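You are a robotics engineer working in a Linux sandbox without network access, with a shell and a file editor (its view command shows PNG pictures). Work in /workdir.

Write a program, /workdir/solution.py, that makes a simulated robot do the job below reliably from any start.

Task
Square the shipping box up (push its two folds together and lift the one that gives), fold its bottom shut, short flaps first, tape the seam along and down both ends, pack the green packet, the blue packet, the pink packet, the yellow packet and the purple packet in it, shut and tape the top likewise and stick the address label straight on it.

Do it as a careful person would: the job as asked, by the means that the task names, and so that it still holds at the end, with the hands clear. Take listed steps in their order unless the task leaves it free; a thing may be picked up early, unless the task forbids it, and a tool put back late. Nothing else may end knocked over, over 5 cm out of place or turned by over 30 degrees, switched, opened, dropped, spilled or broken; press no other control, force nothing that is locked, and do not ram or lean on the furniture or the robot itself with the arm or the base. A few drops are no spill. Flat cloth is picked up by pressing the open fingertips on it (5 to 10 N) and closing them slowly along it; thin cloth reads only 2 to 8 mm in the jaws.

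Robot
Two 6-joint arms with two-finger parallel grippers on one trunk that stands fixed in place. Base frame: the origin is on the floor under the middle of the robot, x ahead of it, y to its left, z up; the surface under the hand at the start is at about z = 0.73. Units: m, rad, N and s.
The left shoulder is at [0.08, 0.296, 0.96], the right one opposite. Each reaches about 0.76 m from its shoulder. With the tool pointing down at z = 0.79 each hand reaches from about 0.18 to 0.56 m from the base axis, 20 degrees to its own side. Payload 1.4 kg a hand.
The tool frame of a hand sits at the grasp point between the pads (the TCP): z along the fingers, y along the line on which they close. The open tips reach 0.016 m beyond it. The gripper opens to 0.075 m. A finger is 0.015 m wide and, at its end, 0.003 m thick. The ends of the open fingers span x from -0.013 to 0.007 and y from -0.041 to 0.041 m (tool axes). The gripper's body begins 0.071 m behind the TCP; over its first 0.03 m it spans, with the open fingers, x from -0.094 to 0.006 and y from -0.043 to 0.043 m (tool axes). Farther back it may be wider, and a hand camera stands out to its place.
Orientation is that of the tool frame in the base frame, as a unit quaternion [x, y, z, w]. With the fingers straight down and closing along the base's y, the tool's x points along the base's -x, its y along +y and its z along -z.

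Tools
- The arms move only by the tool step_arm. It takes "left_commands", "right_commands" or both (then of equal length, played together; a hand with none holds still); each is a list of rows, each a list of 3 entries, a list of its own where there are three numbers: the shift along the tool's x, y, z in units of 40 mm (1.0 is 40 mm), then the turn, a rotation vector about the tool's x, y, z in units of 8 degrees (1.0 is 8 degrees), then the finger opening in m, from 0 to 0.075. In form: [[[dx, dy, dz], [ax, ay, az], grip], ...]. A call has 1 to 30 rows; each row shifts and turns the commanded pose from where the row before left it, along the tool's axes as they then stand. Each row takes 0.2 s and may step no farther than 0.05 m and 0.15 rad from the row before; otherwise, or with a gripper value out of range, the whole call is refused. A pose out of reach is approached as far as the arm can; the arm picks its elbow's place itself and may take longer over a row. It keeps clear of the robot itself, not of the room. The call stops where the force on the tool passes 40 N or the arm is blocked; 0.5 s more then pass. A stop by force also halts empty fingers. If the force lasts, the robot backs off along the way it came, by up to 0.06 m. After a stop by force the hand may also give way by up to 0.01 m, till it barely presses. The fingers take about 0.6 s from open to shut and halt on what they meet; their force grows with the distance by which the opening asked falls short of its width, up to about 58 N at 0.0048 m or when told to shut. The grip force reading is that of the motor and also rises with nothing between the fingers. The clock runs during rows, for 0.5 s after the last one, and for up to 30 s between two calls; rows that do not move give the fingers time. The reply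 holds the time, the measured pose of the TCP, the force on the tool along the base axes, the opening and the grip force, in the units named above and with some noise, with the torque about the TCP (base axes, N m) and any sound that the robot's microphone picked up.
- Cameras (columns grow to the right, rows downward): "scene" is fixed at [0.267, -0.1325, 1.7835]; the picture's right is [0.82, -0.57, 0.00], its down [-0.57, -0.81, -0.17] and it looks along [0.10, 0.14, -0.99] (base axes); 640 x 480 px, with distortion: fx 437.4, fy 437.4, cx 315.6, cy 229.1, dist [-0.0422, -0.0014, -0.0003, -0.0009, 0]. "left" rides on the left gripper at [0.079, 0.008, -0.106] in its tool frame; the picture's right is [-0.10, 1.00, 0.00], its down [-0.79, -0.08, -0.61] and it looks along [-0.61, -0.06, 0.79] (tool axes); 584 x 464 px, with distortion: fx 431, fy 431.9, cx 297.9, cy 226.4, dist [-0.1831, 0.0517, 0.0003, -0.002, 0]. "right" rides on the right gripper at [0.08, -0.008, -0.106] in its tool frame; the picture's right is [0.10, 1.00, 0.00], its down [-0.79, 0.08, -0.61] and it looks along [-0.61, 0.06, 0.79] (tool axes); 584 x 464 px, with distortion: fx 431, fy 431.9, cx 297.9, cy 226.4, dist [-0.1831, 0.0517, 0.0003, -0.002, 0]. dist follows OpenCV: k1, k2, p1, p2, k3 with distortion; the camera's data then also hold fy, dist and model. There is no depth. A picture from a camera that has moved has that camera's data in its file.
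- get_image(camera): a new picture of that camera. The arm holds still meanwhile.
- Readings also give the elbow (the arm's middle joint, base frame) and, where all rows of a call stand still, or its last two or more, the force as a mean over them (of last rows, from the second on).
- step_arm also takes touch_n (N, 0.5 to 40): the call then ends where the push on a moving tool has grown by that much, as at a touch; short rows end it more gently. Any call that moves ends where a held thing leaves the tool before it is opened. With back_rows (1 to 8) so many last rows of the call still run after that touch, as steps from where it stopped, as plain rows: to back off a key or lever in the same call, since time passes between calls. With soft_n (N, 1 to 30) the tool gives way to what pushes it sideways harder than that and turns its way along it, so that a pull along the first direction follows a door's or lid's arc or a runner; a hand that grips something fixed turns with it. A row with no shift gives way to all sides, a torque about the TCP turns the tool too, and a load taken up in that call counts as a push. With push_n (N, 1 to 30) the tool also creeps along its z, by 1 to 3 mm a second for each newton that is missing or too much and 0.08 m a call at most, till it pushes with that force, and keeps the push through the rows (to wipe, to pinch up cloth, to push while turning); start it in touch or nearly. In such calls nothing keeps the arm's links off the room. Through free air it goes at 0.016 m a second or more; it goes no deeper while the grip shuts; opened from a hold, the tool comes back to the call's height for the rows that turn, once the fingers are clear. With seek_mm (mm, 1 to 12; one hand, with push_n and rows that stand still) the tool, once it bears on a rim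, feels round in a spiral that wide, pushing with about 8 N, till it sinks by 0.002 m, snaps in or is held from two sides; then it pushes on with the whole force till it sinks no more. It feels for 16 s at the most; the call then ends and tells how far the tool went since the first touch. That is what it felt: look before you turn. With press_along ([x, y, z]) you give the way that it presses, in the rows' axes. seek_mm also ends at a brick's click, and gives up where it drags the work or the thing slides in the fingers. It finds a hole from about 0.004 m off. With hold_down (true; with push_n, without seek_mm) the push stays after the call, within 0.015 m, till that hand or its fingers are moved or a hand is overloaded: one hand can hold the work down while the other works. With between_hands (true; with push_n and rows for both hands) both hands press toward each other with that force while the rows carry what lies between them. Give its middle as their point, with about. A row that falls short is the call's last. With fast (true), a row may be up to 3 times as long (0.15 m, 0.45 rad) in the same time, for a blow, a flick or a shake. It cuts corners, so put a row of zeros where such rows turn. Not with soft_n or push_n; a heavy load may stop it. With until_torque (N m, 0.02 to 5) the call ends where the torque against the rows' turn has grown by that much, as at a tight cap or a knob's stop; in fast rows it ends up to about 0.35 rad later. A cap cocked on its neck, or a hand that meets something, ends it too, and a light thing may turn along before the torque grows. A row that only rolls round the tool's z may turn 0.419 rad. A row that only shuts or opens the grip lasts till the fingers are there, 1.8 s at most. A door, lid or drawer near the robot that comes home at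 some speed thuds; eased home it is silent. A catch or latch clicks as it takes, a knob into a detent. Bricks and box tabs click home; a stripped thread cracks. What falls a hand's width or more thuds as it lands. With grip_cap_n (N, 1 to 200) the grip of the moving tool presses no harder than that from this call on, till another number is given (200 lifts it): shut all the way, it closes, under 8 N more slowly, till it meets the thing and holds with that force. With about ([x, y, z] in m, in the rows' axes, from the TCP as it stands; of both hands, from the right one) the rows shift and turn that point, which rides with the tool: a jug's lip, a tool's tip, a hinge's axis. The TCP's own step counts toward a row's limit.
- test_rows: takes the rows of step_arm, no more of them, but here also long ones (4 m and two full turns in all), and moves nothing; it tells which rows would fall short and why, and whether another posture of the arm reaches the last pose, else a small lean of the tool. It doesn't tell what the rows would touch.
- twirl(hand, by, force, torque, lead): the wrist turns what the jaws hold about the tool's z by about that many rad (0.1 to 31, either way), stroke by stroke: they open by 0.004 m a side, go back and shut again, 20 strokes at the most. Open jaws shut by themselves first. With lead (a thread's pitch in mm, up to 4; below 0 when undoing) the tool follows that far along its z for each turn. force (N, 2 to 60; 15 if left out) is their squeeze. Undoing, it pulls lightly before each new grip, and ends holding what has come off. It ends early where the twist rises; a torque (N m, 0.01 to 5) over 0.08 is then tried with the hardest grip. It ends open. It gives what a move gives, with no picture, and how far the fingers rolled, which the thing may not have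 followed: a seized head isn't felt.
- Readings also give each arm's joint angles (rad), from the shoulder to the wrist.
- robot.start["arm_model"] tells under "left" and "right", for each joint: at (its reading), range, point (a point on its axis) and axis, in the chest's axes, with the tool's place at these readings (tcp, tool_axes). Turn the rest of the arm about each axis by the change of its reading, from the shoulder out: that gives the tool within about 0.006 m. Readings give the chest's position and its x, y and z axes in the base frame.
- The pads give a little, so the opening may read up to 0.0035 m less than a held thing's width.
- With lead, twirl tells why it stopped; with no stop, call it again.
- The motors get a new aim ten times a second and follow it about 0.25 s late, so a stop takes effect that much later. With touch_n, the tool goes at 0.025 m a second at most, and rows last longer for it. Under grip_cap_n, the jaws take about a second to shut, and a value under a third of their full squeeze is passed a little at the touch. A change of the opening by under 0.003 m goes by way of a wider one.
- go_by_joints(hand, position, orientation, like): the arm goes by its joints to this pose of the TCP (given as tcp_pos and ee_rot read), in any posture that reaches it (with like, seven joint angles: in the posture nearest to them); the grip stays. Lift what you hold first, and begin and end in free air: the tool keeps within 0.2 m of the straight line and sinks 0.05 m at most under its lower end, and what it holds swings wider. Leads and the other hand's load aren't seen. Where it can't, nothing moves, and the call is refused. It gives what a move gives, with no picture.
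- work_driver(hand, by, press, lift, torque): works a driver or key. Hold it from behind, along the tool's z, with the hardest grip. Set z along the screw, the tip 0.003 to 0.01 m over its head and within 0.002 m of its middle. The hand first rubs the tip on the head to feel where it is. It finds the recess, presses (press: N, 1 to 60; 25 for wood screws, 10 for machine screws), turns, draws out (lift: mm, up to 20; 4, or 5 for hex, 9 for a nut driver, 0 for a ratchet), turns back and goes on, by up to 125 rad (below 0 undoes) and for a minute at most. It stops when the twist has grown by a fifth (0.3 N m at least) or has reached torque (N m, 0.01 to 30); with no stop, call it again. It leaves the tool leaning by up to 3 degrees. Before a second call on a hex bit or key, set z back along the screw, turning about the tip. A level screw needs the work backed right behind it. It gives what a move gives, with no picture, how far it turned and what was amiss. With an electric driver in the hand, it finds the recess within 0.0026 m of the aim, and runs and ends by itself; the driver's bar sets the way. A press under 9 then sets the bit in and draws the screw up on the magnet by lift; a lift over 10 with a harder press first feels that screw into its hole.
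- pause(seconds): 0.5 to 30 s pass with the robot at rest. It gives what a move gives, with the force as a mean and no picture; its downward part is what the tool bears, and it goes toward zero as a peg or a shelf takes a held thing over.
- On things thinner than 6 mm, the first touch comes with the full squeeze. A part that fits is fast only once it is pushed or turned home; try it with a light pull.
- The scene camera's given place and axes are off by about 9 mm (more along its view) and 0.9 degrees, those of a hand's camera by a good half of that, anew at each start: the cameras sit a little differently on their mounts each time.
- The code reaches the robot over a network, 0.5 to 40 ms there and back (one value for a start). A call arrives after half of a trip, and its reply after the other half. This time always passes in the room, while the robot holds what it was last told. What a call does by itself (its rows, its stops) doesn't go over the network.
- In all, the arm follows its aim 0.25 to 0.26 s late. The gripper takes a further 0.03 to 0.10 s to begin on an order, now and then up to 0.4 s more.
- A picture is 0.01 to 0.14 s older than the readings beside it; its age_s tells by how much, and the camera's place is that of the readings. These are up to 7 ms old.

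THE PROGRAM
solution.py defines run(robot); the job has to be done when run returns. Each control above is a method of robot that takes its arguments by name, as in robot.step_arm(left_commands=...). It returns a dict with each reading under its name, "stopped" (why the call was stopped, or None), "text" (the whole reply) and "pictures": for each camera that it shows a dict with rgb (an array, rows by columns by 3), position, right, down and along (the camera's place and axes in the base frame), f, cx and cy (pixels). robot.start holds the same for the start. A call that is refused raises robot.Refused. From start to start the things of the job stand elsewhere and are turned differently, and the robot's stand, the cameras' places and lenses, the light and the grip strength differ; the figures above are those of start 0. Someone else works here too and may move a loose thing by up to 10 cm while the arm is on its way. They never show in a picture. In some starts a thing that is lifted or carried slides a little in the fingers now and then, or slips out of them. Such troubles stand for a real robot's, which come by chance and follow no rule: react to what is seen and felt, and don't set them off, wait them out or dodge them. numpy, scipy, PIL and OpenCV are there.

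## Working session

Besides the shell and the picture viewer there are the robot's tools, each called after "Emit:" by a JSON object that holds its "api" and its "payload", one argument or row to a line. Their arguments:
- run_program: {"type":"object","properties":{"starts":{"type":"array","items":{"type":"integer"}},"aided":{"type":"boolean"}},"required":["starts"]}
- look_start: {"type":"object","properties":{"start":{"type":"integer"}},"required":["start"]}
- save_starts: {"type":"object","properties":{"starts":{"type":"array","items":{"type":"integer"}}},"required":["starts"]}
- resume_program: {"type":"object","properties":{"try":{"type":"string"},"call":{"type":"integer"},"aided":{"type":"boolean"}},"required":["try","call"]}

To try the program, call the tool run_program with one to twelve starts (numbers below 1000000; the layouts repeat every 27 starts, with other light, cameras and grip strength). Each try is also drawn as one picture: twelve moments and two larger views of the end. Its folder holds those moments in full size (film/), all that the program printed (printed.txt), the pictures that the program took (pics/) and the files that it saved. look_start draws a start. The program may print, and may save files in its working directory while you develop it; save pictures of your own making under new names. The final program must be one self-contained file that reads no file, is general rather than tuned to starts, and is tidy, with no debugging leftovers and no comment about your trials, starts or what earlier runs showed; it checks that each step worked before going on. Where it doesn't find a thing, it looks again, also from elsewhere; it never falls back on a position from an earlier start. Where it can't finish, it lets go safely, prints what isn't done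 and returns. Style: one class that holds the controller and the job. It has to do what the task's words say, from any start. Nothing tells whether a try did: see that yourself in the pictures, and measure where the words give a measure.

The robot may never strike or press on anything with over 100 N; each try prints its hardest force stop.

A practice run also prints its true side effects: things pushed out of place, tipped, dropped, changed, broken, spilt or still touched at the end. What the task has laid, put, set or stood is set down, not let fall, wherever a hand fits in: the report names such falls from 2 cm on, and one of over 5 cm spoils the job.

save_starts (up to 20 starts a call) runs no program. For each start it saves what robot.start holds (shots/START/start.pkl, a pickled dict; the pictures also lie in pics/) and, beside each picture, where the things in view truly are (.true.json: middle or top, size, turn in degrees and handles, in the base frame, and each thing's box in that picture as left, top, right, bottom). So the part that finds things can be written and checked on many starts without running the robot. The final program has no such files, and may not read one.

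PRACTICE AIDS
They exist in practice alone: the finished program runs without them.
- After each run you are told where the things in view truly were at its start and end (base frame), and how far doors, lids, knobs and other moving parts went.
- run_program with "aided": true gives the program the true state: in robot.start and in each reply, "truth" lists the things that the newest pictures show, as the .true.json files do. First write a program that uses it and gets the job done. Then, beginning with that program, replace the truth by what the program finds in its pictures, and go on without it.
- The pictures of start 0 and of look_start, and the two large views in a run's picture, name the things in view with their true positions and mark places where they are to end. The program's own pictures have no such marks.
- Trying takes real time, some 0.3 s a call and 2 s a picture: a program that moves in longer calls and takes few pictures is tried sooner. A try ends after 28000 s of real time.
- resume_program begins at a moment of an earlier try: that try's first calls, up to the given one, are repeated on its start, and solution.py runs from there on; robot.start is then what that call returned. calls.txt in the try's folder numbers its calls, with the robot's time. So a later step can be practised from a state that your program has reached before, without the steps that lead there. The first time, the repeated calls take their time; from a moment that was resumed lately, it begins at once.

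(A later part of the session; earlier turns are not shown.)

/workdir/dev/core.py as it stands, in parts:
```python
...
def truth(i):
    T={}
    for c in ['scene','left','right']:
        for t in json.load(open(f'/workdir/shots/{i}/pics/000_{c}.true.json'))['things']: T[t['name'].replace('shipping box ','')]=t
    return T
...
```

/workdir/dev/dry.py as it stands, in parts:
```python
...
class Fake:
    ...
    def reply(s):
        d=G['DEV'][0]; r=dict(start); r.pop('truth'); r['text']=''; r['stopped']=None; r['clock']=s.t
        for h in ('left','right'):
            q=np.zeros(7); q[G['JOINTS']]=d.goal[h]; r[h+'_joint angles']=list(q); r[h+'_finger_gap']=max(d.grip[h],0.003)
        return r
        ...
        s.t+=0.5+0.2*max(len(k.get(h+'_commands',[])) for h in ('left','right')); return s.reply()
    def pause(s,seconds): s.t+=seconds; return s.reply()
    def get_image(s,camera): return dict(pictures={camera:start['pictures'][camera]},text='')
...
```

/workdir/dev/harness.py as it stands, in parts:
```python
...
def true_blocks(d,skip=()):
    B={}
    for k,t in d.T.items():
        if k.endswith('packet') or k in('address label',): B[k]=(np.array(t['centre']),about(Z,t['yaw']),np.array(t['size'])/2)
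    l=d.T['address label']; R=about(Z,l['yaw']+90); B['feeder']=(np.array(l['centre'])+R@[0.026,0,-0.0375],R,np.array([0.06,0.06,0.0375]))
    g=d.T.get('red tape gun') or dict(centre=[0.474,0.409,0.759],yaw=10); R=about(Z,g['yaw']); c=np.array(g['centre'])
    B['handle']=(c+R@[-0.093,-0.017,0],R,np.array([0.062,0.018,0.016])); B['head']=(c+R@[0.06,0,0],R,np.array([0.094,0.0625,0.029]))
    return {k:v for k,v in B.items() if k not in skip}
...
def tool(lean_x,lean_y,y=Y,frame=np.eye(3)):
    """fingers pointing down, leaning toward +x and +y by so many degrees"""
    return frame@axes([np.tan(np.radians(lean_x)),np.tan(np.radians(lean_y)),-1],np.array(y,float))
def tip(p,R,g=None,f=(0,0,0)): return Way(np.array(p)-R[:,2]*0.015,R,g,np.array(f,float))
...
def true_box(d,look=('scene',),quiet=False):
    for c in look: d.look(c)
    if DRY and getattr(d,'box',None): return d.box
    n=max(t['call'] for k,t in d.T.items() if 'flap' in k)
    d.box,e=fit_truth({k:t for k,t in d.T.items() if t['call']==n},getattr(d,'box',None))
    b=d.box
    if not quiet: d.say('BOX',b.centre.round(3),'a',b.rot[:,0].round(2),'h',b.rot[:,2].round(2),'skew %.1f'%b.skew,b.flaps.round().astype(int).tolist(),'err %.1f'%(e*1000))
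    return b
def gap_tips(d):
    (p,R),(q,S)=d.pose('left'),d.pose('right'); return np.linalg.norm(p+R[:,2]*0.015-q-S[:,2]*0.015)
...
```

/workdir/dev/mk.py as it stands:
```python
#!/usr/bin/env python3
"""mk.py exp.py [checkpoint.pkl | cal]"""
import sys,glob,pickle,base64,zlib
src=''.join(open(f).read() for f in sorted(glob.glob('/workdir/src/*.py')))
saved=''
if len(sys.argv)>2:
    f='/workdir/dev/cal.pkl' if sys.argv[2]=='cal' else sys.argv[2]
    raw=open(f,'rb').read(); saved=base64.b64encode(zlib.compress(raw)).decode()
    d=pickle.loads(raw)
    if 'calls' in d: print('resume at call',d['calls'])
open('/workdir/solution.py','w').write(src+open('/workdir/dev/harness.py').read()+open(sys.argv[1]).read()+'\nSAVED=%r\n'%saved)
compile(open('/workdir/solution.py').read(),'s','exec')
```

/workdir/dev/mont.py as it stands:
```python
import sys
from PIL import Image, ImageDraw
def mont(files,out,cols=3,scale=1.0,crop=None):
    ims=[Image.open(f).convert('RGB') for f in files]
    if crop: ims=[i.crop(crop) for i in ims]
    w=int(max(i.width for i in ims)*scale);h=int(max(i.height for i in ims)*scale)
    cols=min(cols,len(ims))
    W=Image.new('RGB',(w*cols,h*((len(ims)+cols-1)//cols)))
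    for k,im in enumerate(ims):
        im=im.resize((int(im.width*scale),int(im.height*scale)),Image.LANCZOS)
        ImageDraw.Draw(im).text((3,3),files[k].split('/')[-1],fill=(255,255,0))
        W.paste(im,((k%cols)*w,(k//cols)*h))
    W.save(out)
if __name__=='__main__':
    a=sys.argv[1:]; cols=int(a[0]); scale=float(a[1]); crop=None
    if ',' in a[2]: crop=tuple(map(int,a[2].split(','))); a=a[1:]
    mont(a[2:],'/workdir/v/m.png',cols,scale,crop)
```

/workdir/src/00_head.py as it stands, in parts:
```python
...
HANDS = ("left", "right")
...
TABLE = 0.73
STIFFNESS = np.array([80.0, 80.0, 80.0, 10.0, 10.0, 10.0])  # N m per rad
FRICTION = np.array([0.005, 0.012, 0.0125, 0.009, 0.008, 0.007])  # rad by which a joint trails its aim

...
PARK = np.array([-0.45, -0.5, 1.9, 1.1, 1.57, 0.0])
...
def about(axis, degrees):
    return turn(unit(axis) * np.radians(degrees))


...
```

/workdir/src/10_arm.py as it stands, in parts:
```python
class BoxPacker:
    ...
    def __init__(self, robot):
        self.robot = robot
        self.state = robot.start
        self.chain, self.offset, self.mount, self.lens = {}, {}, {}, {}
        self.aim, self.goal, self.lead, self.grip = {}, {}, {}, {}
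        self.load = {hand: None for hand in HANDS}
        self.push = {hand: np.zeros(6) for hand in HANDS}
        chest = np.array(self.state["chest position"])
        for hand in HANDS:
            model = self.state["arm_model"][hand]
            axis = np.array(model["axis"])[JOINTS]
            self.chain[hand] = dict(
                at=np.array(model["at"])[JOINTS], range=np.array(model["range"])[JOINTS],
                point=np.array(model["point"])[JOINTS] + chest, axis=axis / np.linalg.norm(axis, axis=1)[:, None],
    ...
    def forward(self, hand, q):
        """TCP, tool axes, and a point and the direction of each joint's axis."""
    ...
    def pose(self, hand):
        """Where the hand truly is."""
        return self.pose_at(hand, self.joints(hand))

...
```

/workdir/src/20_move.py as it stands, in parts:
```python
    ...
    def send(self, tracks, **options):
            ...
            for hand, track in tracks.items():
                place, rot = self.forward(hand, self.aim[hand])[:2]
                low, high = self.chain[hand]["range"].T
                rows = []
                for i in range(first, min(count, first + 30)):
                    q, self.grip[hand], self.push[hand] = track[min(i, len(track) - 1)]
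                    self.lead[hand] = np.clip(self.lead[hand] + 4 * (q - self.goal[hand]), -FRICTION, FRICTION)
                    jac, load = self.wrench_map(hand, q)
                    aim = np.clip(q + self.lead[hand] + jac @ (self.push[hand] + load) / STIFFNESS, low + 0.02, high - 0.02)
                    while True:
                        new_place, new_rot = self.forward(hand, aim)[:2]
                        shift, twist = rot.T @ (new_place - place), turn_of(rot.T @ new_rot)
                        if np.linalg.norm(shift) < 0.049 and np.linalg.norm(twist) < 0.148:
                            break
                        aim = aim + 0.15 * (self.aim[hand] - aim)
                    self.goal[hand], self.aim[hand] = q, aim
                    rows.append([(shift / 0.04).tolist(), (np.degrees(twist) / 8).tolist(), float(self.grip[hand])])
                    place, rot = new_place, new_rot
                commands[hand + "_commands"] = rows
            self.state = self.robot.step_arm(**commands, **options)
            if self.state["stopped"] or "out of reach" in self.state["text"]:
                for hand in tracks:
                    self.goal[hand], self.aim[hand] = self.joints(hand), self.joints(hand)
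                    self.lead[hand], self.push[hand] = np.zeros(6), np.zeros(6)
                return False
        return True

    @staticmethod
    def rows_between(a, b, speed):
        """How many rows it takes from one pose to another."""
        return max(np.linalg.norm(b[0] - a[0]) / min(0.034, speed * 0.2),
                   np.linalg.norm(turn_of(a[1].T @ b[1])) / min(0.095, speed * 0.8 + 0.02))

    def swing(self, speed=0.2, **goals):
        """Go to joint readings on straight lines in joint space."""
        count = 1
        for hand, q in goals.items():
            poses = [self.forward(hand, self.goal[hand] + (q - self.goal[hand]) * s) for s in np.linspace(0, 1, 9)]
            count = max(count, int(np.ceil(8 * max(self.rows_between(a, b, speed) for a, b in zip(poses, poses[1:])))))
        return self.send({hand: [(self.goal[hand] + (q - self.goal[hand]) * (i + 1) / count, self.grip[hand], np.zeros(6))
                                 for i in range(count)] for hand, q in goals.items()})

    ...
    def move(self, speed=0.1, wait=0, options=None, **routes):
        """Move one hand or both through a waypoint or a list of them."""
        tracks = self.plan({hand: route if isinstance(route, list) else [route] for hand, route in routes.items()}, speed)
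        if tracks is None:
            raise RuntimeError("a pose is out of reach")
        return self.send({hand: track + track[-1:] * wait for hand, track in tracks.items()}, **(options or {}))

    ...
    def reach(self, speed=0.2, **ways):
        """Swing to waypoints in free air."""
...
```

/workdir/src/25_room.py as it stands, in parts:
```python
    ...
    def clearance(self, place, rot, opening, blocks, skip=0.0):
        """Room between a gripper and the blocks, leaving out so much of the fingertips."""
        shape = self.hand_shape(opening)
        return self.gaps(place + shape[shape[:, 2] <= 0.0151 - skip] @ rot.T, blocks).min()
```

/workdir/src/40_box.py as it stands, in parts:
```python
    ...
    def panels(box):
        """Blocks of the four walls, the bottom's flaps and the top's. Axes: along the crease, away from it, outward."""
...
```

Emit:
{"api": "run_program", "payload": {
  "starts": [9],
  "aided": true
}}

```text
start 9: the program ran to its end; ended at 13 s after 14 calls; force stops 0; side effects: none; picture: runs/026_start9/film.png
truly, at the start (base frame, m): shipping box middle [0.415, 0.185, 0.732], turned -90.0 degrees; green packet middle [0.61, 0.27, 0.746], turned -87.0 degrees; shipping box inside top [0.37, 0.185, 0.818], turned -90.0 degrees; blue packet middle [0.61, 0.15, 0.745], turned -92.0 degrees; pink packet middle [0.654, 0.033, 0.742], turned -7.0 degrees; yellow packet middle [0.651, -0.132, 0.744], turned -78.0 degrees; purple packet middle [0.391, -0.2, 0.742], turned 75.0 degrees; address label middle [0.48, -0.2, 0.805], turned -90.0 degrees; shipping box back bottom flap middle [0.321, 0.015, 0.742], turned to 0.0 degrees (shut 90.0, open 0.0); shipping box back wall middle [0.415, 0.015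, 0.742], turned to 178.0 degrees (shut 90.0, open 0.0); shipping box left bottom flap middle [0.325, 0.22, 0.739], turned to 0.0 degrees (shut 90.0, open 0.0); shipping box back top flap middle [0.509, 0.015, 0.742], turned to 0.0 degrees (shut 90.0, open 0.0); label feeder middle [0.506, -0.2, 0.767], turned -90.0 degrees; shipping box front bottom flap middle [0.321, 0.185, 0.732], turned to 0.0 degrees (shut 90.0, open 0.0); shipping box left wall middle [0.415, 0.22, 0.739], turned to 2.0 degrees (shut 90.0, open 0.0); shipping box left top flap middle [0.505, 0.22, 0.739], turned to 0.0 degrees (shut 90.0, open 0.0)
truly, at the end (base frame, m): shipping box middle [0.415, 0.185, 0.732], turned -90.0 degrees; green packet middle [0.61, 0.27, 0.746], turned -87.0 degrees; shipping box inside top [0.37, 0.185, 0.818], turned -90.0 degrees; blue packet middle [0.61, 0.15, 0.745], turned -92.0 degrees; pink packet middle [0.654, 0.033, 0.742], turned -7.0 degrees; yellow packet middle [0.651, -0.132, 0.744], turned -78.0 degrees; purple packet middle [0.391, -0.2, 0.742], turned 75.0 degrees; address label middle [0.48, -0.2, 0.805], turned -90.0 degrees; shipping box left bottom flap middle [0.325, 0.22, 0.739], turned to 0.0 degrees (shut 90.0, open 0.0); red tape gun middle [0.474, 0.409, 0.759], turned 10.0 degrees; shipping box left wall middle [0.415, 0.22, 0.739], turned to 2.0 degrees (shut 90.0, open 0.0); shipping box front bottom flap middle [0.321, 0.185, 0.732], turned to 0.0 degrees (shut 90.0, open 0.0); label feeder middle [0.506, -0.2, 0.767], turned -90.0 degrees; shipping box left top flap middle [0.505, 0.22, 0.739], turned to 0.0 degrees (shut 90.0, open 0.0)
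truly, parts that move: shipping box back bottom flap turns from 90 (shut) to 0 (open) degrees: 0 at the start, 0 to 0 on the way, 0 at the end; shipping box back wall turns from 90 (shut) to 0 (open) degrees: 178 at the start, 178 to 178 on the way, 178 at the end; shipping box left bottom flap turns from 90 (shut) to 0 (open) degrees: 0 at the start, 0 to 0 on the way, 0 at the end; shipping box back top flap turns from 90 (shut) to 0 (open) degrees: 0 at the start, 0 to 0 on the way, 0 at the end; shipping box front bottom flap turns from 90 (shut) to 0 (open) degrees: 0 at the start, 0 to 0 on the way, 0 at the end; shipping box left wall turns from 90 (shut) to 0 (open) degrees: 2 at the start, 2 to 2 on the way, 2 at the end; shipping box left top flap turns from 90 (shut) to 0 (open) degrees: 0 at the start, 0 to 0 on the way, 0 at the end; shipping box front top flap turns from 90 (shut) to 0 (open) degrees: 0 at the start, 0 to 0 on the way, 0 at the end
lt': 0, 'foot_top_z': [0.804, 0.806]}, {'name': 'shipping box left bottom flap', 'centre': [0.325, 0.22, 0.739], 'handles': [[0.29, 0.193, 0.74]], 'moves': 'turns', 'axis': [0.0, -1.0, 0.03], 'pivot': [0.368, 0.22, 0.739], 'now': 0.0, 'shut_open': [90.0, 0.0]}, {'name': 'red tape gun', 'centre': [0.474, 0.409, 0.759], 'size': [0.307, 0.125, 0.058], 'yaw': 10.0, 'tilt': 0, 'foot_top_z': [0.73, 0.788], 'handles': [[0.385, 0.376, 0.759]]}, {'name': 'shipping box front bottom flap', 'centre': [0.321, 0.185, 0.732], 'handles': [[0.286, 0.224, 0.732]], 'moves': 'turns', 'axis': [0.0, 1.0, 0.0], 'pivot': [0.364, 0.185, 0.732], 'now': 0.0, 'shut_open': [90.0, 0.0]}, {'name': 'shipping box left wall', 'centre': [0.415, 0.22, 0.739], 'moves': 'turns', 'axis': [-1.0, 0.0, 0.0], 'pivot': [0.415, 0.135, 0.74], 'now': 2.0, 'shut_open':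 [90.0, 0.0]}, {'name': 'label feeder', 'centre': [0.506, -0.2, 0.767], 'size': [0.12, 0.118, 0.075], 'yaw': -90.0, 'tilt': 0, 'foot_top_z': [0.73, 0.805]}, {'name': 'shipping box left top flap', 'centre': [0.505, 0.22, 0.739], 'handles': [[0.54, 0.22, 0.739]], 'moves': 'turns', 'axis': [0.0, 1.0, -0.03], 'pivot': [0.462, 0.22, 0.739], 'now': 0.0, 'shut_open': [90.0, 0.0]}]}
[-0.0033 -0.0104  0.009   0.0018 -0.0042 -0.0011] [ 0.0147 -0.0084  0.007   0.0018 -0.0022  0.0049] 0.8000000000000007 None
    [ 0.008  0.004 -0.005 -0.009 -0.008 -0.003]
[ 0.0078  0.0036 -0.0028 -0.0087 -0.0068 -0.0001] [ 0.0078  0.0036 -0.0028 -0.0087 -0.0068 -0.0001] 0.7000000000000002 None
    [ 0.01  -0.004 -0.005 -0.007 -0.001  0.   ]
[ 0.0143 -0.0061 -0.0037 -0.0074 -0.0068  0.0018] [ 0.0093 -0.0061 -0.0047 -0.0074 -0.0088 -0.0002] 0.7000000000000011 None
    [ 0.014  0.008  0.001 -0.011 -0.001  0.009]
[ 0.0174  0.0099 -0.0066 -0.0063 -0.0007  0.0054] [ 0.0174  0.0099 -0.0106 -0.0043 -0.0027  0.0054] 0.7000000000000011 None
    [ 0.012 -0.003 -0.005 -0.007 -0.004  0.003]
-2.4]
left_moment: [0.03, -0.06, 0.03]
left_finger_gap: 0.0749
left_finger_force: 0.0
left_joint angles: [-0.412, -0.438, 0.0, 1.883, 1.164, 1.534, 0.023]
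left_elbow: [-0.0252, 0.2615, 1.1976]
right_tcp_pos: [0.2699, -0.401, 1.0731]
right_ee_rot: [0.21, 0.926, -0.069, 0.307]
right_ft_force: [1.7, -0.4, 2.4]
right_moment: [-0.02, 0.03, -0.03]
right_finger_gap: 0.075
right_finger_force: 0.1
right_joint angles: [-0.452, -0.501, 0.0, 1.902, 1.1, 1.566, -0.003]
right_elbow: [-0.0349, -0.252, 1.1889]
chest position: [0.0, -0.0001, 0.96]
chest axes: [[1.0, 0.0, 0.0], [0.0, 1.0, 0.0], [0.0, 0.0, 1.0]]
```

```bash
cd /workdir
python3 - <<'E'
s=open('src/20_move.py').read()
s=s.replace('''                    self.lead[hand], self.push[hand] = np.zeros(6), np.zeros(6)
                return False
        return True
''','''                    self.lead[hand], self.push[hand] = np.zeros(6), np.zeros(6)
                self.adrift |= set(tracks)
                return False
        return True

    def resync(self):
        """After a stop the robot's aim is known only roughly. In free air, set it anew."""
        for hand in sorted(self.adrift):
            place, rot = self.forward(hand, self.aim[hand])[:2]
            try:
                self.state = self.robot.go_by_joints(hand=hand, position=place.tolist(),
                                                     orientation=Rotation.from_matrix(rot).as_quat().tolist(),
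                                                     like=self.state[hand + "_joint angles"])
                self.adrift.discard(hand)
            except self.robot.Refused:
                pass
''')
s=s.replace('''                    aim = np.clip(q + self.lead[hand] + jac @ (self.push[hand] + load) / STIFFNESS, low + 0.02, high - 0.02)
''','''                    strain = jac @ (self.push[hand] + load) / STIFFNESS
                    strain *= min(1.0, MOST_STRAIN / (np.linalg.norm(jac[:, 3:].T @ strain) + 1e-9))
                    aim = np.clip(q + self.lead[hand] + strain, low + 0.02, high - 0.02)
''')
s=s.replace('''        """Go to joint readings on straight lines in joint space."""
''','''        """Go to joint readings on straight lines in joint space."""
        self.resync()
''')
open('src/20_move.py','w').write(s)
s=open('src/10_arm.py').read()
s=s.replace("        self.load = {hand","        self.adrift = set()\n        self.load = {hand")
open('src/10_arm.py','w').write(s)
s=open('src/00_head.py').read()
s=s.replace("FRICTION = np","MOST_STRAIN = 0.5  # rad by which the aim may be turned beyond the hand\nFRICTION = np")
open('src/00_head.py','w').write(s)
s=open('dev/dry.py').read()
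s=s.replace("    def pause(","    def go_by_joints(s,**k): return s.reply()\n    def pause(")
open('dev/dry.py','w').write(s)
E
cat > dev/e4.py <<'E'
def main(d):
    d.swing(left=PARK,right=PARK); rng=np.random.default_rng(1)
    tz=lambda h:d.pose(h)[0][2]+d.pose(h)[1][2,2]*0.015-TABLE
    for i in range(22):
        ll=(rng.choice([5,15,25]),-rng.choice([10,18,26])); rl=(rng.choice([15,30]),rng.choice([12,20,28])); zl=rng.choice([0,0.001,0.002]); zr=rng.choice([0.003,0.005,0.007])
        b=true_box(d); F=about(Z,np.degrees(np.arctan2(b.rot[1,2],b.rot[0,2]))); c=d.panels(b)[2][0].copy(); c[2]=TABLE
        if i==0: c0=c.copy()
        s=np.clip((c0-c)[1],-0.01,0.01); sx=np.clip((c0-c)[0],-0.01,0.01)
        P=lambda x,y,z:c+F@[x,y,z]
        RL=tool(*ll,frame=F); RR=tool(*rl,frame=F); hl,hr=0.012,0.022
        pl=lambda y,z,f=0,dn=0,x=0:tip(P(-0.01+x,y,z),RL,0.0,F@[0,-f,-dn])
        pr=lambda y,z,f=0,dn=0,x=0:tip(P(-0.01+x,y,z),RR,0.0,F@[0,f,-dn])
        if i==0: d.reach(left=pl(0.13,0.09),right=pr(-0.302,0.1))
        d.resync(); d.move(left=pl(0.13,0.022),right=pr(-0.302,0.022))
        d.move(0.015,left=pl(0.13,0.002,0,2),right=pr(-0.302,0.002,0,2))
        z0=np.array([tz(h) for h in HANDS]); a,e=z0+[zl,zr]
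        d.move(0.02,left=[pl(0.13,a),pl(0.124,a-0.001,1),pl(0.124,a-0.001,5)],right=[pr(-0.302,e),pr(-0.292,e-0.001,1),pr(-0.292,e-0.001,5)])
        zs=np.array([tz(h) for h in HANDS])-z0
        d.move(0.03,left=pl(0.124+s,a+hl,6,x=sx),right=pr(-0.292+s,e+hr,6,x=sx))
        res=[true_box(d,quiet=True).skew]; D=[gap_tips(d)]; f=6
        while f<24 and D[-1]>0.39 and res[-1]<2.8:
            f+=3; d.move(0.1,left=pl(0.124+s,a+hl,f,x=sx),right=pr(-0.292+s,e+hr,f,x=sx)); res.append(true_box(d,quiet=True).skew); D.append(gap_tips(d))
        d.move(0.1,left=pl(0.124+s,a+hl,4,x=sx),right=pr(-0.292+s,e+hr,4,x=sx))
        d.move(0.03,left=[pl(0.124+s,a+0.001,2,x=sx),pl(0.132+s,0.006),pl(0.132+s,0.04)],right=[pr(-0.292+s,e+0.002,2,x=sx),pr(-0.302+s,e+0.002),pr(-0.302+s,0.06)])
        print('L%d,%d R%d,%d'%(*ll,*rl),(z0*1000).round(1),(zs*1000).round(1),'f',f,np.round(res[-2:],1),'SLIP' if D[-1]<0.39 else '')
E
python3 dev/mk.py dev/e4.py cal; python3 dev/dry.py 9 | tail -1
```

```text
dry: 406 s, 442 calls
```

Emit:
{"api": "run_program", "payload": {
  "starts": [9],
  "aided": true
}}

```text
start 9: the program ran to its end; ended at 280 s after 186 calls; force stops 1, the hardest at 40 N; side effects: none; picture: runs/027_start9/film.png
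truly, at the start (base frame, m): shipping box middle [0.415, 0.185, 0.732], turned -90.0 degrees; green packet middle [0.61, 0.27, 0.746], turned -87.0 degrees; shipping box inside top [0.37, 0.185, 0.818], turned -90.0 degrees; blue packet middle [0.61, 0.15, 0.745], turned -92.0 degrees; pink packet middle [0.654, 0.033, 0.742], turned -7.0 degrees; yellow packet middle [0.651, -0.132, 0.744], turned -78.0 degrees; purple packet middle [0.391, -0.2, 0.742], turned 75.0 degrees; address label middle [0.48, -0.2, 0.805], turned -90.0 degrees; shipping box back bottom flap middle [0.321, 0.015, 0.742], turned to 0.0 degrees (shut 90.0, open 0.0); shipping box back wall middle [0.415, 0.015, 0.742], turned to 178.0 degrees (shut 90.0, open 0.0); shipping box left bottom flap middle [0.325, 0.22, 0.739], turned to 0.0 degrees (shut 90.0, open 0.0); shipping box back top flap middle [0.509, 0.015, 0.742], turned to 0.0 degrees (shut 90.0, open 0.0); label feeder middle [0.506, -0.2, 0.767], turned -90.0 degrees; shipping box front bottom flap middle [0.321, 0.185, 0.732], turned to 0.0 degrees (shut 90.0, open 0.0); shipping box left wall middle [0.415, 0.22, 0.739], turned to 2.0 degrees (shut 90.0, open 0.0); shipping box left top flap middle [0.505, 0.22, 0.739], turned to 0.0 degrees (shut 90.0, open 0.0)
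truly, at the end (base frame, m): shipping box middle [0.405, 0.147, 0.732], turned -86.0 degrees; green packet middle [0.61, 0.27, 0.746], turned -87.0 degrees; shipping box inside top [0.36, 0.144, 0.818], turned -86.0 degrees; blue packet middle [0.61, 0.15, 0.745], turned -92.0 degrees; pink packet middle [0.654, 0.033, 0.742], turned -7.0 degrees; yellow packet middle [0.651, -0.132, 0.744], turned -78.0 degrees; purple packet middle [0.391, -0.2, 0.742], turned 75.0 degrees; address label middle [0.48, -0.201, 0.805], turned -90.0 degrees; label feeder middle [0.506, -0.201, 0.767], turned -90.0 degrees; shipping box right wall middle [0.418, -0.058, 0.735], turned to 2.0 degrees (shut 90.0, open 0.0); shipping box left wall middle [0.402, 0.182, 0.739], turned to 2.0 degrees (shut 90.0, open 0.0); shipping box right bottom flap middle [0.329, -0.064, 0.735], turned to 0.3 degrees (shut 90.0, open 0.0); shipping box back wall middle [0.416, -0.023, 0.742], turned to 178.0 degrees (shut 90.0, open 0.0); shipping box left top flap middle [0.492, 0.188, 0.738], turned to 0.2 degrees (shut 90.0, open 0.0); shipping box left bottom flap middle [0.313, 0.176, 0.739], turned to 0.1 degrees (shut 90.0, open 0.0); red tape gun middle [0.474, 0.409, 0.759], turned 10.0 degrees
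truly, parts that move: shipping box back bottom flap turns from 90 (shut) to 0 (open) degrees: 0 at the start, 0 to 0.1 on the way, 0.1 at the end; shipping box back wall turns from 90 (shut) to 0 (open) degrees: 178 at the start, 174 to 178 on the way, 178 at the end; shipping box left bottom flap turns from 90 (shut) to 0 (open) degrees: 0 at the start, 0 to 0.2 on the way, 0.1 at the end; shipping box back top flap turns from 90 (shut) to 0 (open) degrees: 0 at the start, 0 to 0.3 on the way, 0.3 at the end; shipping box front bottom flap turns from 90 (shut) to 0 (open) degrees: 0 at the start, 0 to 0.3 on the way, 0.3 at the end; shipping box left wall turns from 90 (shut) to 0 (open) degrees: 2 at the start, 2 to 6 on the way, 2 at the end; shipping box left top flap turns from 90 (shut) to 0 (open) degrees: 0 at the start, 0 to 0.2 on the way, 0.2 at the end; shipping box front top flap turns from 90 (shut) to 0 (open) degrees: 0.2 at the start, 0 to 0.2 on the way, 0.1 at the end
L15,-18 R30,28 [3.3 3.6] [0.8 5.1] f 15 [2.  3.6] 
L25,-26 R15,12 [4.4 2. ] [1.2 6.5] f 6 [2.] SLIP
L5,-26 R15,20 [2.6 7.6] [1.  5.4] f 6 [2.] SLIP
L5,-10 R30,28 [ 2.1 12.4] [ 2.4 14.7] f 6 [2.] SLIP
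L25,-10 R15,28 [ 3.9 28.4] [0.8 9.3] f 6 [2.] SLIP
L5,-18 R30,12 [ 2.5 10.9] [ 1.  10.3] f 6 [2.] SLIP
L25,-10 R30,12 [ 3.7 13.5] [ 0.9 12.9] f 6 [2.] SLIP
L5,-10 R15,20 [ 2.2 24.7] [ 0.8 13.6] f 6 [2.] SLIP
L25,-26 R15,28 [ 4.5 37.8] [ 2.5 11.1] f 6 [2.] SLIP
L25,-10 R30,12 [ 4.4 11.1] [ 0.4 12.9] f 6 [2.] SLIP
L15,-18 R15,12 [ 3.5 21.2] [ 2.5 10.6] f 6 [2.] SLIP
L15,-26 R15,20 [ 4.4 33.3] [2.7 9.2] f 6 [2.] SLIP
L15,-10 R30,20 [ 3.3 19.4] [ 4.2 16.6] f 6 [2.] SLIP
L15,-10 R15,20 [ 3.3 36.8] [ 4.9 16.8] f 6 [2.] SLIP
L5,-18 R30,12 [ 2.5 16.4] [ 1.7 15. ] f 6 [2.] SLIP
L15,-18 R30,20 [ 3.6 19. ] [ 3.6 17.3] f 6 [2.] SLIP
L5,-10 R30,28 [ 2.3 35.1] [ 1.1 17.4] f 6 [2.] SLIP
L25,-26 R30,12 [ 4.8 15. ] [ 3.6 16. ] f 6 [2.] SLIP
L15,-10 R15,12 [ 3.5 28.4] [ 0.9 15.7] f 6 [2.] SLIP
L25,-26 R30,28 [ 4.8 35.8] [ 1.6 15.8] f 6 [2.] SLIP
L15,-10 R30,12 [ 3.6 16.7] [ 3.8 14.9] f 6 [2.] SLIP
L5,-26 R15,28 [ 2.5 43.5] [ 4.8 16. ] f 6 [2.] SLIP
```

```bash
cd /workdir; cat > dev/e4.py <<'E'
def main(d):
    d.swing(left=PARK,right=PARK); rng=np.random.default_rng(1)
    tz=lambda h:d.pose(h)[0][2]+d.pose(h)[1][2,2]*0.015-TABLE
    slips=0
    for i in range(20):
        ll=(rng.choice([5,15,25]),-rng.choice([10,18,26])); rl=(rng.choice([28,35]),rng.choice([10,17,24])); zl=rng.choice([0,0.001,0.002]); zr=rng.choice([0.001,0.003,0.005])
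        b=true_box(d); yaw=np.degrees(np.arctan2(b.rot[1,2],b.rot[0,2])); F=about(Z,yaw); c=d.panels(b)[2][0].copy(); c[2]=TABLE
        if i==0: c0=c+[-0.01,0.02,0]
        P=lambda x,y,z,k=0:(c+F@[x,y,z])*(1-k)+k*(c0+[x,y,z])
        RL=tool(*ll,frame=F); RR=tool(*rl,frame=F); hl,hr=0.012,0.022
        pl=lambda y,z,f=0,dn=0,k=0:tip(P(-0.025,y,z,k),RL,0.0,F@[0,-f,-dn])
        pr=lambda y,z,f=0,dn=0,k=0:tip(P(-0.025,y,z,k),RR,0.0,F@[0,f,-dn])
        cl=d.clearance(*pr(-0.302,0.002)[:2],0,list(true_blocks(d).values()))
        if i==0: d.reach(left=pl(0.13,0.09),right=pr(-0.302,0.1))
        d.resync(); d.move(left=pl(0.13,0.022),right=pr(-0.302,0.022))
        d.move(0.015,left=pl(0.13,0.002,0,2),right=pr(-0.302,0.002,0,2))
        z0=np.array([tz(h) for h in HANDS]); a,e=z0+[zl,zr]
        d.move(0.02,left=[pl(0.13,a),pl(0.124,a-0.001,1),pl(0.124,a-0.001,5)],right=[pr(-0.302,e),pr(-0.292,e-0.001,1),pr(-0.292,e-0.001,5)])
        zs=np.array([tz(h) for h in HANDS])-z0
        d.move(0.03,left=pl(0.124,a+hl,6),right=pr(-0.292,e+hr,6))
        res=[true_box(d,quiet=True).skew]; D=[gap_tips(d)]; f=6
        while f<24 and D[-1]>0.39 and res[-1]<2.8:
            f+=3; d.move(0.1,left=pl(0.124,a+hl,f),right=pr(-0.292,e+hr,f)); res.append(true_box(d,quiet=True).skew); D.append(gap_tips(d))
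        k=float(D[-1]>0.39)
        d.move(0.1,left=pl(0.124,a+hl,5,k=k),right=pr(-0.292,e+hr,5,k=k))
        d.move(0.03,left=[pl(0.124,a+0.001,2,k=k),pl(0.132,0.006,k=k),pl(0.132,0.04,k=k)],right=[pr(-0.292,e+0.002,2,k=k),pr(-0.302,e+0.002,k=k),pr(-0.302,0.06,k=k)])
        print('L%d,%d R%d,%d'%(*ll,*rl),(z0*1000).round(1),(zs*1000).round(1),'f',f,np.round(res[-2:],1),'SLIP' if D[-1]<0.39 else '','cl %.0f'%(cl*1000))
        slips+=D[-1]<0.39
        if slips>3: break
E
python3 dev/mk.py dev/e4.py cal; python3 dev/dry.py 9 | tail -3
```

```text
L15,-10 R28,10 [2. 2.] [-1.  4.] f 24 [2. 2.]  cl 15
L25,-26 R35,24 [2. 2.] [-1.  2.] f 24 [2. 2.]  cl 9
dry: 370 s, 402 calls
```

Emit:
{"api": "run_program", "payload": {
  "starts": [9],
  "aided": true
}}

```text
start 9: the program ran to its end; ended at 129 s after 116 calls; force stops 0; side effects: none; picture: runs/028_start9/film.png
truly, at the start (base frame, m): shipping box middle [0.415, 0.185, 0.732], turned -90.0 degrees; green packet middle [0.61, 0.27, 0.746], turned -87.0 degrees; shipping box inside top [0.37, 0.185, 0.818], turned -90.0 degrees; blue packet middle [0.61, 0.15, 0.745], turned -92.0 degrees; pink packet middle [0.654, 0.033, 0.742], turned -7.0 degrees; yellow packet middle [0.651, -0.132, 0.744], turned -78.0 degrees; purple packet middle [0.391, -0.2, 0.742], turned 75.0 degrees; address label middle [0.48, -0.2, 0.805], turned -90.0 degrees; shipping box back bottom flap middle [0.321, 0.015, 0.742], turned to 0.0 degrees (shut 90.0, open 0.0); shipping box back wall middle [0.415, 0.015, 0.742], turned to 178.0 degrees (shut 90.0, open 0.0); shipping box left bottom flap middle [0.325, 0.22, 0.739], turned to 0.0 degrees (shut 90.0, open 0.0); shipping box back top flap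 middle [0.509, 0.015, 0.742], turned to 0.0 degrees (shut 90.0, open 0.0); label feeder middle [0.506, -0.2, 0.767], turned -90.0 degrees; shipping box front bottom flap middle [0.321, 0.185, 0.732], turned to 0.0 degrees (shut 90.0, open 0.0); shipping box left wall middle [0.415, 0.22, 0.739], turned to 2.0 degrees (shut 90.0, open 0.0); shipping box left top flap middle [0.505, 0.22, 0.739], turned to 0.0 degrees (shut 90.0, open 0.0)
truly, at the end (base frame, m): shipping box middle [0.408, 0.207, 0.732], turned -92.0 degrees; green packet middle [0.61, 0.27, 0.746], turned -87.0 degrees; shipping box inside top [0.364, 0.209, 0.818], turned -92.0 degrees; blue packet middle [0.61, 0.15, 0.745], turned -92.0 degrees; pink packet middle [0.654, 0.033, 0.742], turned -7.0 degrees; yellow packet middle [0.651, -0.132, 0.744], turned -78.0 degrees; purple packet middle [0.391, -0.2, 0.742], turned 75.0 degrees; address label middle [0.48, -0.2, 0.805], turned -90.0 degrees; shipping box left wall middle [0.41, 0.242, 0.739], turned to 2.0 degrees (shut 90.0, open 0.0); shipping box left bottom flap middle [0.32, 0.246, 0.738], turned to 0.2 degrees (shut 90.0, open 0.0); shipping box right wall middle [0.401, 0.002, 0.735], turned to 2.0 degrees (shut 90.0, open 0.0); shipping box right bottom flap middle [0.311, 0.006, 0.735], turned to -0.0 degrees (shut 90.0, open 0.0); shipping box back wall middle [0.402, 0.037, 0.742], turned to 178.0 degrees (shut 90.0, open 0.0); red tape gun middle [0.473, 0.405, 0.759], turned 0.0 degrees; shipping box front bottom flap middle [0.315, 0.211, 0.732], turned to 0.0 degrees (shut 90.0, open 0.0); shipping box back bottom flap middle [0.308, 0.041, 0.741], turned to 0.4 degrees (shut 90.0, open 0.0)
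truly, parts that move: shipping box back bottom flap turns from 90 (shut) to 0 (open) degrees: 0 at the start, 0 to 0.6 on the way, 0.4 at the end; shipping box back wall turns from 90 (shut) to 0 (open) degrees: 178 at the start, 177.9 to 178 on the way, 178 at the end; shipping box left bottom flap turns from 90 (shut) to 0 (open) degrees: 0 at the start, 0 to 0.4 on the way, 0.2 at the end; shipping box back top flap turns from 90 (shut) to 0 (open) degrees: 0 at the start, 0 to 0.2 on the way, 0.1 at the end; shipping box front bottom flap turns from 90 (shut) to 0 (open) degrees: 0 at the start, -0.1 to 0.1 on the way, 0 at the end; shipping box left wall turns from 90 (shut) to 0 (open) degrees: 2 at the start, 2 to 2.1 on the way, 2 at the end; shipping box left top flap turns from 90 (shut) to 0 (open) degrees: 0 at the start, -0.1 to 0 on the way, -0.1 at the end; shipping box front top flap turns from 90 (shut) to 0 (open) degrees: 0 at the start, 0 to 0.5 on the way, 0.5 at the end
L15,-18 R35,24 [3.5 3.7] [3.2 0.6] f 6 [2.] SLIP cl 10
L25,-26 R28,10 [4.3 3.3] [1.4 2.7] f 6 [2.] SLIP cl 12
L5,-26 R28,17 [3.7 3.4] [0.5 2.5] f 24 [2. 2.]  cl 12
L5,-10 R35,24 [2.  4.3] [3.3 0.5] f 24 [2. 2.]  cl 26
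L25,-10 R28,24 [4.4 3.7] [0.9 3.2] f 24 [2.  2.1]  cl 6
L5,-18 R35,10 [2.3 3.4] [1.8 3.5] f 21 [2. 2.] SLIP cl 39
L25,-10 R35,10 [4.4 4.1] [ 2.3 11.6] f 21 [2. 2.] SLIP cl 39
```

```bash
cd /workdir; ls runs/016_start9/v*right.png | head -4; python3 dev/mont.py 2 3.5 200,120,400,260 $(ls runs/016_start9/v*right.png | head -4)
```

```text
runs/016_start9/v0008_right.png
runs/016_start9/v0010_right.png
runs/016_start9/v0013_right.png
runs/016_start9/v0016_right.png
```

View /workdir/v/m.png

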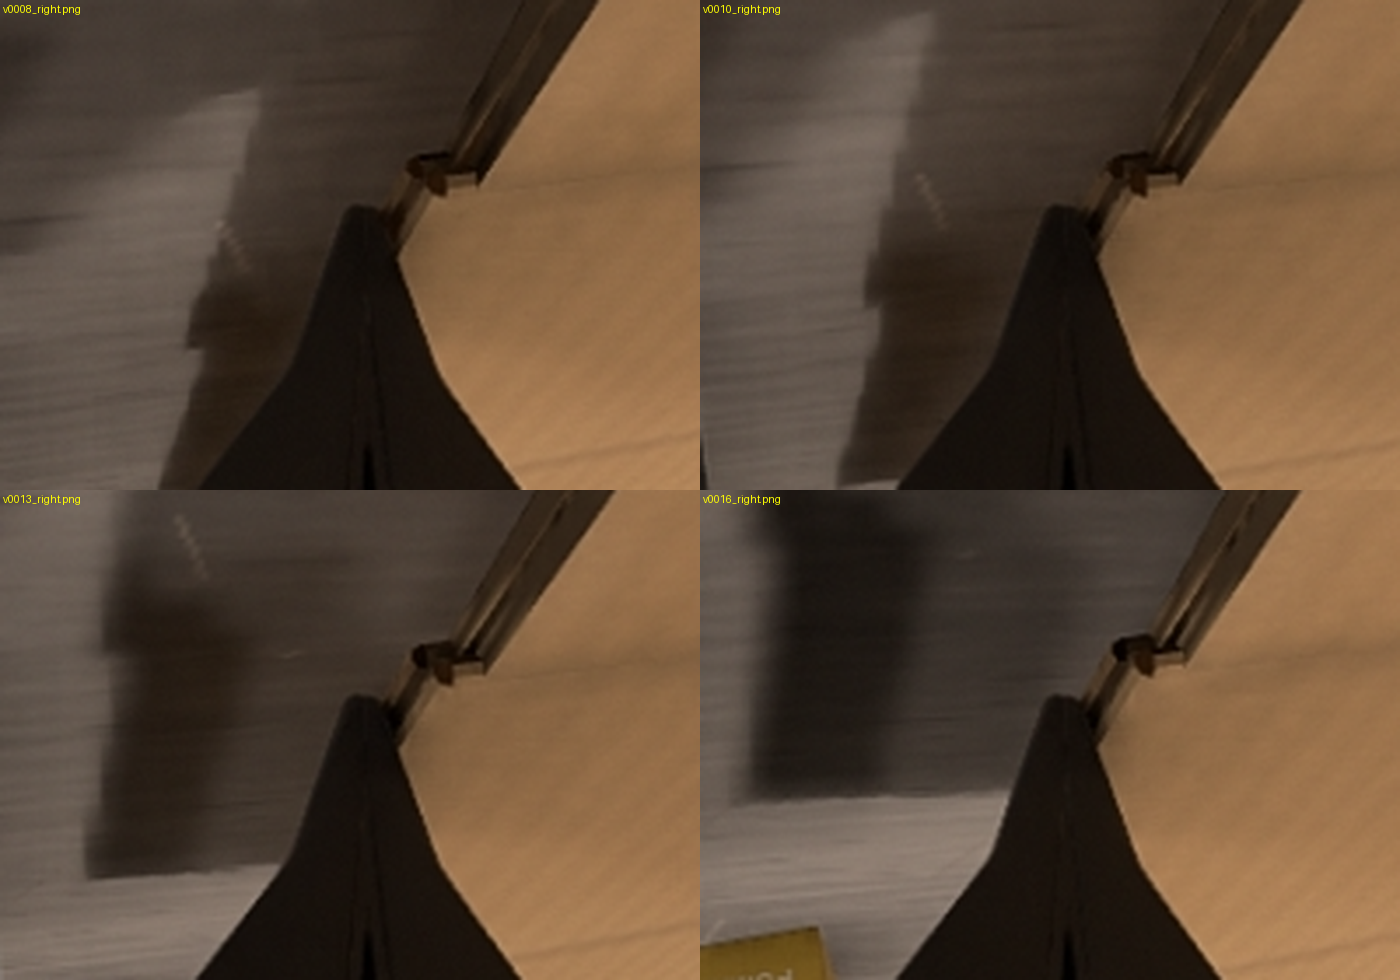

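```bash
cd /workdir; cat > dev/e4.py <<'E'
def main(d):
    d.swing(left=PARK,right=PARK); rng=np.random.default_rng(1)
    tz=lambda h:d.pose(h)[0][2]+d.pose(h)[1][2,2]*0.015-TABLE
    slips=0; i=0
    for ly,rho,zr in [(ly,rho,zr) for ly,rho in ((18,25),(12,25),(18,-25),(18,0)) for zr in (0.004,0.0055,0.007,0.0085)]:
        ll=(12,-ly); rl=(30,22); zl=0.001
        b=true_box(d); yaw=np.degrees(np.arctan2(b.rot[1,2],b.rot[0,2])); F=about(Z,yaw); c=d.panels(b)[2][0].copy(); c[2]=TABLE
        if i==0: c0=c+[-0.02,0.005,0]
        P=lambda x,y,z,k=0:(c+F@[x,y,z])*(1-k)+k*(c0+[x,y,z])
        RL=tool(*ll,about(Z,15)@Y,frame=F); RR=tool(*rl,about(Z,-rho)@Y,frame=F); hl,hr=0.018,0.018
        pl=lambda y,z,f=0,dn=0,k=0:tip(P(-0.025,y,z,k),RL,0.0,F@[0,-f,-dn])
        pr=lambda y,z,f=0,dn=0,k=0:tip(P(-0.025,y,z,k),RR,0.0,F@[0,f,-dn])
        cl=[d.clearance(*w[:2],0,list(true_blocks(d).values())) for w in (pl(0.13,0.002),pr(-0.302,0.002))]
        if i==0: d.reach(left=pl(0.13,0.09),right=pr(-0.302,0.1))
        i+=1
        d.resync(); d.move(left=pl(0.13,0.022),right=pr(-0.302,0.022))
        d.move(0.015,left=pl(0.13,0.002,0,2),right=pr(-0.302,0.002,0,2))
        z0=np.array([tz(h) for h in HANDS]); a,e=z0+[zl,zr]
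        d.move(0.02,left=[pl(0.13,a),pl(0.124,a-0.001,1),pl(0.124,a-0.001,5)],right=[pr(-0.302,e),pr(-0.292,e-0.001,1),pr(-0.292,e-0.001,5)])
        zs=np.array([tz(h) for h in HANDS])-z0
        d.move(0.03,left=pl(0.124,a+hl,6),right=pr(-0.292,e+hr,6))
        res=[true_box(d,quiet=True).skew]; D=[gap_tips(d)]; f=6
        while f<24 and D[-1]>0.39 and res[-1]<2.8:
            f+=3; d.move(0.1,left=pl(0.124,a+hl,f),right=pr(-0.292,e+hr,f)); res.append(true_box(d,quiet=True).skew); D.append(gap_tips(d))
        k=float(D[-1]>0.39)
        if k:
            d.move(0.1,left=pl(0.124,a+hl,5,k=k),right=pr(-0.292,e+hr,5,k=k))
            d.move(0.03,left=[pl(0.124,a+0.001,2,k=k),pl(0.132,0.006,k=k)],right=[pr(-0.292,e+0.002,2,k=k),pr(-0.302,e+0.002,k=k)])
        d.move(0.05,left=pl(0.132,0.05,k=k),right=pr(-0.302,0.06,k=k))
        print(ly,rho,(z0*1000).round(1),(zs*1000).round(1),'f',f,np.round(res[-2:],1),'SLIP' if D[-1]<0.39 else '',(np.array(cl)*1000).round())
        slips+=D[-1]<0.39
        if slips>4: break
E
python3 dev/mk.py dev/e4.py cal; python3 dev/dry.py 9 | tail -17 | awk 'NR%4==1'
```

```text
18 25 [2. 2.] [0. 3.] f 24 [2. 2.]  [4. 1.]
12 25 [2. 2.] [0. 3.] f 24 [2. 2.]  [10.  1.]
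18 -25 [2. 2.] [0. 3.] f 24 [2. 2.]  [ 4. 15.]
18 0 [2. 2.] [0. 3.] f 24 [2. 2.]  [4. 6.]
dry: 290 s, 338 calls
```

```bash
cd /workdir; for s in 7 2; do python3 dev/dry.py $s | tail -17 | awk 'NR%4==1'; done; python3 - <<'E'
exec(open('/workdir/dev/core.py').read())
for i in range(27):
    T=truth(i); b=T['shipping box']; F=about(Z,b['yaw']+90); c=np.array(b['centre'])
    f=lambda k:(F.T@(np.array(T[k]['centre'])-c))[:2].round(2) if k in T else None
    print(i,c[:2],b['yaw']+90,'gun',f('red tape gun'),'lab',f('address label'),'pur',f('purple packet'),'yel',f('yellow packet'),'gr',f('green packet'))
E
```

```text
18 25 [2. 2.] [0. 3.] f 24 [2. 2.]  [33. -3.]
12 25 [2. 2.] [0. 3.] f 24 [2. 2.]  [36. -3.]
18 -25 [2. 2.] [0. 3.] f 24 [2. 2.]  [33.  3.]
18 0 [2. 2.] [0. 3.] f 24 [2. 2.]  [33. -4.]
dry: 292 s, 338 calls
18 25 [2. 2.] [0. 3.] f 24 [2. 2.]  [-29.   1.]
12 25 [2. 2.] [0. 3.] f 24 [2. 2.]  [-29.   1.]
18 -25 [2. 2.] [0. 3.] f 24 [2. 2.]  [-29.  13.]
18 0 [2. 2.] [0. 3.] f 24 [2. 2.]  [-29.   0.]
dry: 290 s, 338 calls
0 [0.424 0.229] 3.0 gun None lab [ 0.02 -0.35] pur [-0.11 -0.37] yel [ 0.21 -0.27] gr [0.21 0.06]
1 [0.365 0.185] 0.0 gun [0.06 0.22] lab [ 0.06 -0.38] pur [-0.14 -0.36] yel [ 0.2 -0.3] gr [0.2  0.03]
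2 [0.492 0.249] -5.0 gun None lab [ 0.06 -0.38] pur [-0.06 -0.38] yel [ 0.2  -0.28] gr [0.18 0.11]
3 [0.415 0.235] 0.0 gun None lab [ 0.06 -0.38] pur [-0.06 -0.39] yel [ 0.21 -0.36] gr [0.2  0.09]
4 [0.439 0.21 ] 10.0 gun None lab [-0.03 -0.39] pur [-0.14 -0.39] yel [ 0.18 -0.23] gr [0.22 0.  ]
5 [0.365 0.284] -2.0 gun None lab [ 0.06 -0.38] pur [-0.07 -0.34] yel [ 0.23 -0.26] gr [0.2 0.1]
6 [0.383 0.223] 17.0 gun None lab [-0.01 -0.38] pur [-0.1  -0.36] yel [ 0.17 -0.41] gr [0.24 0.04]
7 [0.285 0.19 ] 7.0 gun None lab [ 0.04 -0.38] pur [-0.11 -0.35] yel [ 0.22 -0.31] gr [0.27 0.02]
8 [0.415 0.185] 0.0 gun None lab [ 0.06 -0.38] pur [-0.03 -0.42] yel [ 0.23 -0.31] gr [0.2  0.09]
9 [0.415 0.185] 0.0 gun None lab [ 0.06 -0.38] pur [-0.02 -0.38] yel [ 0.24 -0.32] gr [0.2  0.09]
10 [0.448 0.154] 1.0 gun None lab [ 0.12 -0.35] pur [ 0.02 -0.34] yel [ 0.21 -0.17] gr [0.28 0.11]
11 [0.415 0.185] 0.0 gun [0.06 0.22] lab [ 0.06 -0.38] pur [-0.14 -0.43] yel [-0.03 -0.42] gr [0.2  0.09]
12 [0.465 0.185] 0.0 gun [0.06 0.22] lab [ 0.06 -0.38] pur [-0.11 -0.34] yel [ 0.22 -0.24] gr [0.2  0.09]
13 [0.415 0.285] 0.0 gun None lab [ 0.06 -0.38] pur [-0.08 -0.43] yel [ 0.21 -0.25] gr [0.2  0.09]
14 [0.354 0.183] 18.0 gun None lab [ 0.02 -0.38] pur [-0.1  -0.35] yel [ 0.18 -0.39] gr [ 0.28 -0.01]
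15 [0.42  0.202] -9.0 gun None lab [ 0.12 -0.37] pur [-0.01 -0.34] yel [ 0.26 -0.27] gr [0.2 0.1]
16 [0.415 0.235] 0.0 gun None lab [ 0.06 -0.38] pur [-0.12 -0.37] yel [ 0.23 -0.35] gr [0.2  0.09]
17 [0.467 0.214] -13.0 gun None lab [ 0.13 -0.37] pur [ 0.02 -0.41] yel [ 0.26 -0.23] gr [0.19 0.09]
18 [0.415 0.235] 0.0 gun None lab [ 0.06 -0.38] pur [-0.09 -0.4 ] yel [ 0.22 -0.37] gr [0.2  0.09]
19 [0.413 0.243] 8.0 gun None lab [ 0.06 -0.36] pur [-0.05 -0.36] yel [ 0.21 -0.33] gr [0.3  0.09]
20 [0.465 0.235] 0.0 gun None lab [ 0.06 -0.38] pur [-0.1  -0.35] yel [ 0.23 -0.26] gr [0.23 0.08]
21 [0.371 0.285] 0.0 gun [0.04 0.25] lab [-0.03 -0.36] pur [-0.13 -0.38] yel [ 0.11 -0.36] gr [0.21 0.09]
22 [0.411 0.156] 7.0 gun None lab [ 0.07 -0.36] pur [-0.03 -0.36] yel [ 0.26 -0.27] gr [0.28 0.09]
23 [0.378 0.262] 7.0 gun [0.12 0.2 ] lab [ 0.   -0.42] pur [-0.17 -0.35] yel [ 0.14 -0.32] gr [0.2  0.06]
24 [0.421 0.274] 11.0 gun None lab [ 0.03 -0.38] pur [-0.1  -0.36] yel [ 0.22 -0.2 ] gr [0.25 0.02]
25 [0.364 0.192] 16.0 gun None lab [-0.01 -0.37] pur [-0.12 -0.37] yel [ 0.16 -0.4 ] gr [0.26 0.  ]
26 [0.415 0.185] 0.0 gun None lab [ 0.06 -0.38] pur [-0.04 -0.37] yel [ 0.23 -0.29] gr [0.2  0.09]
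```

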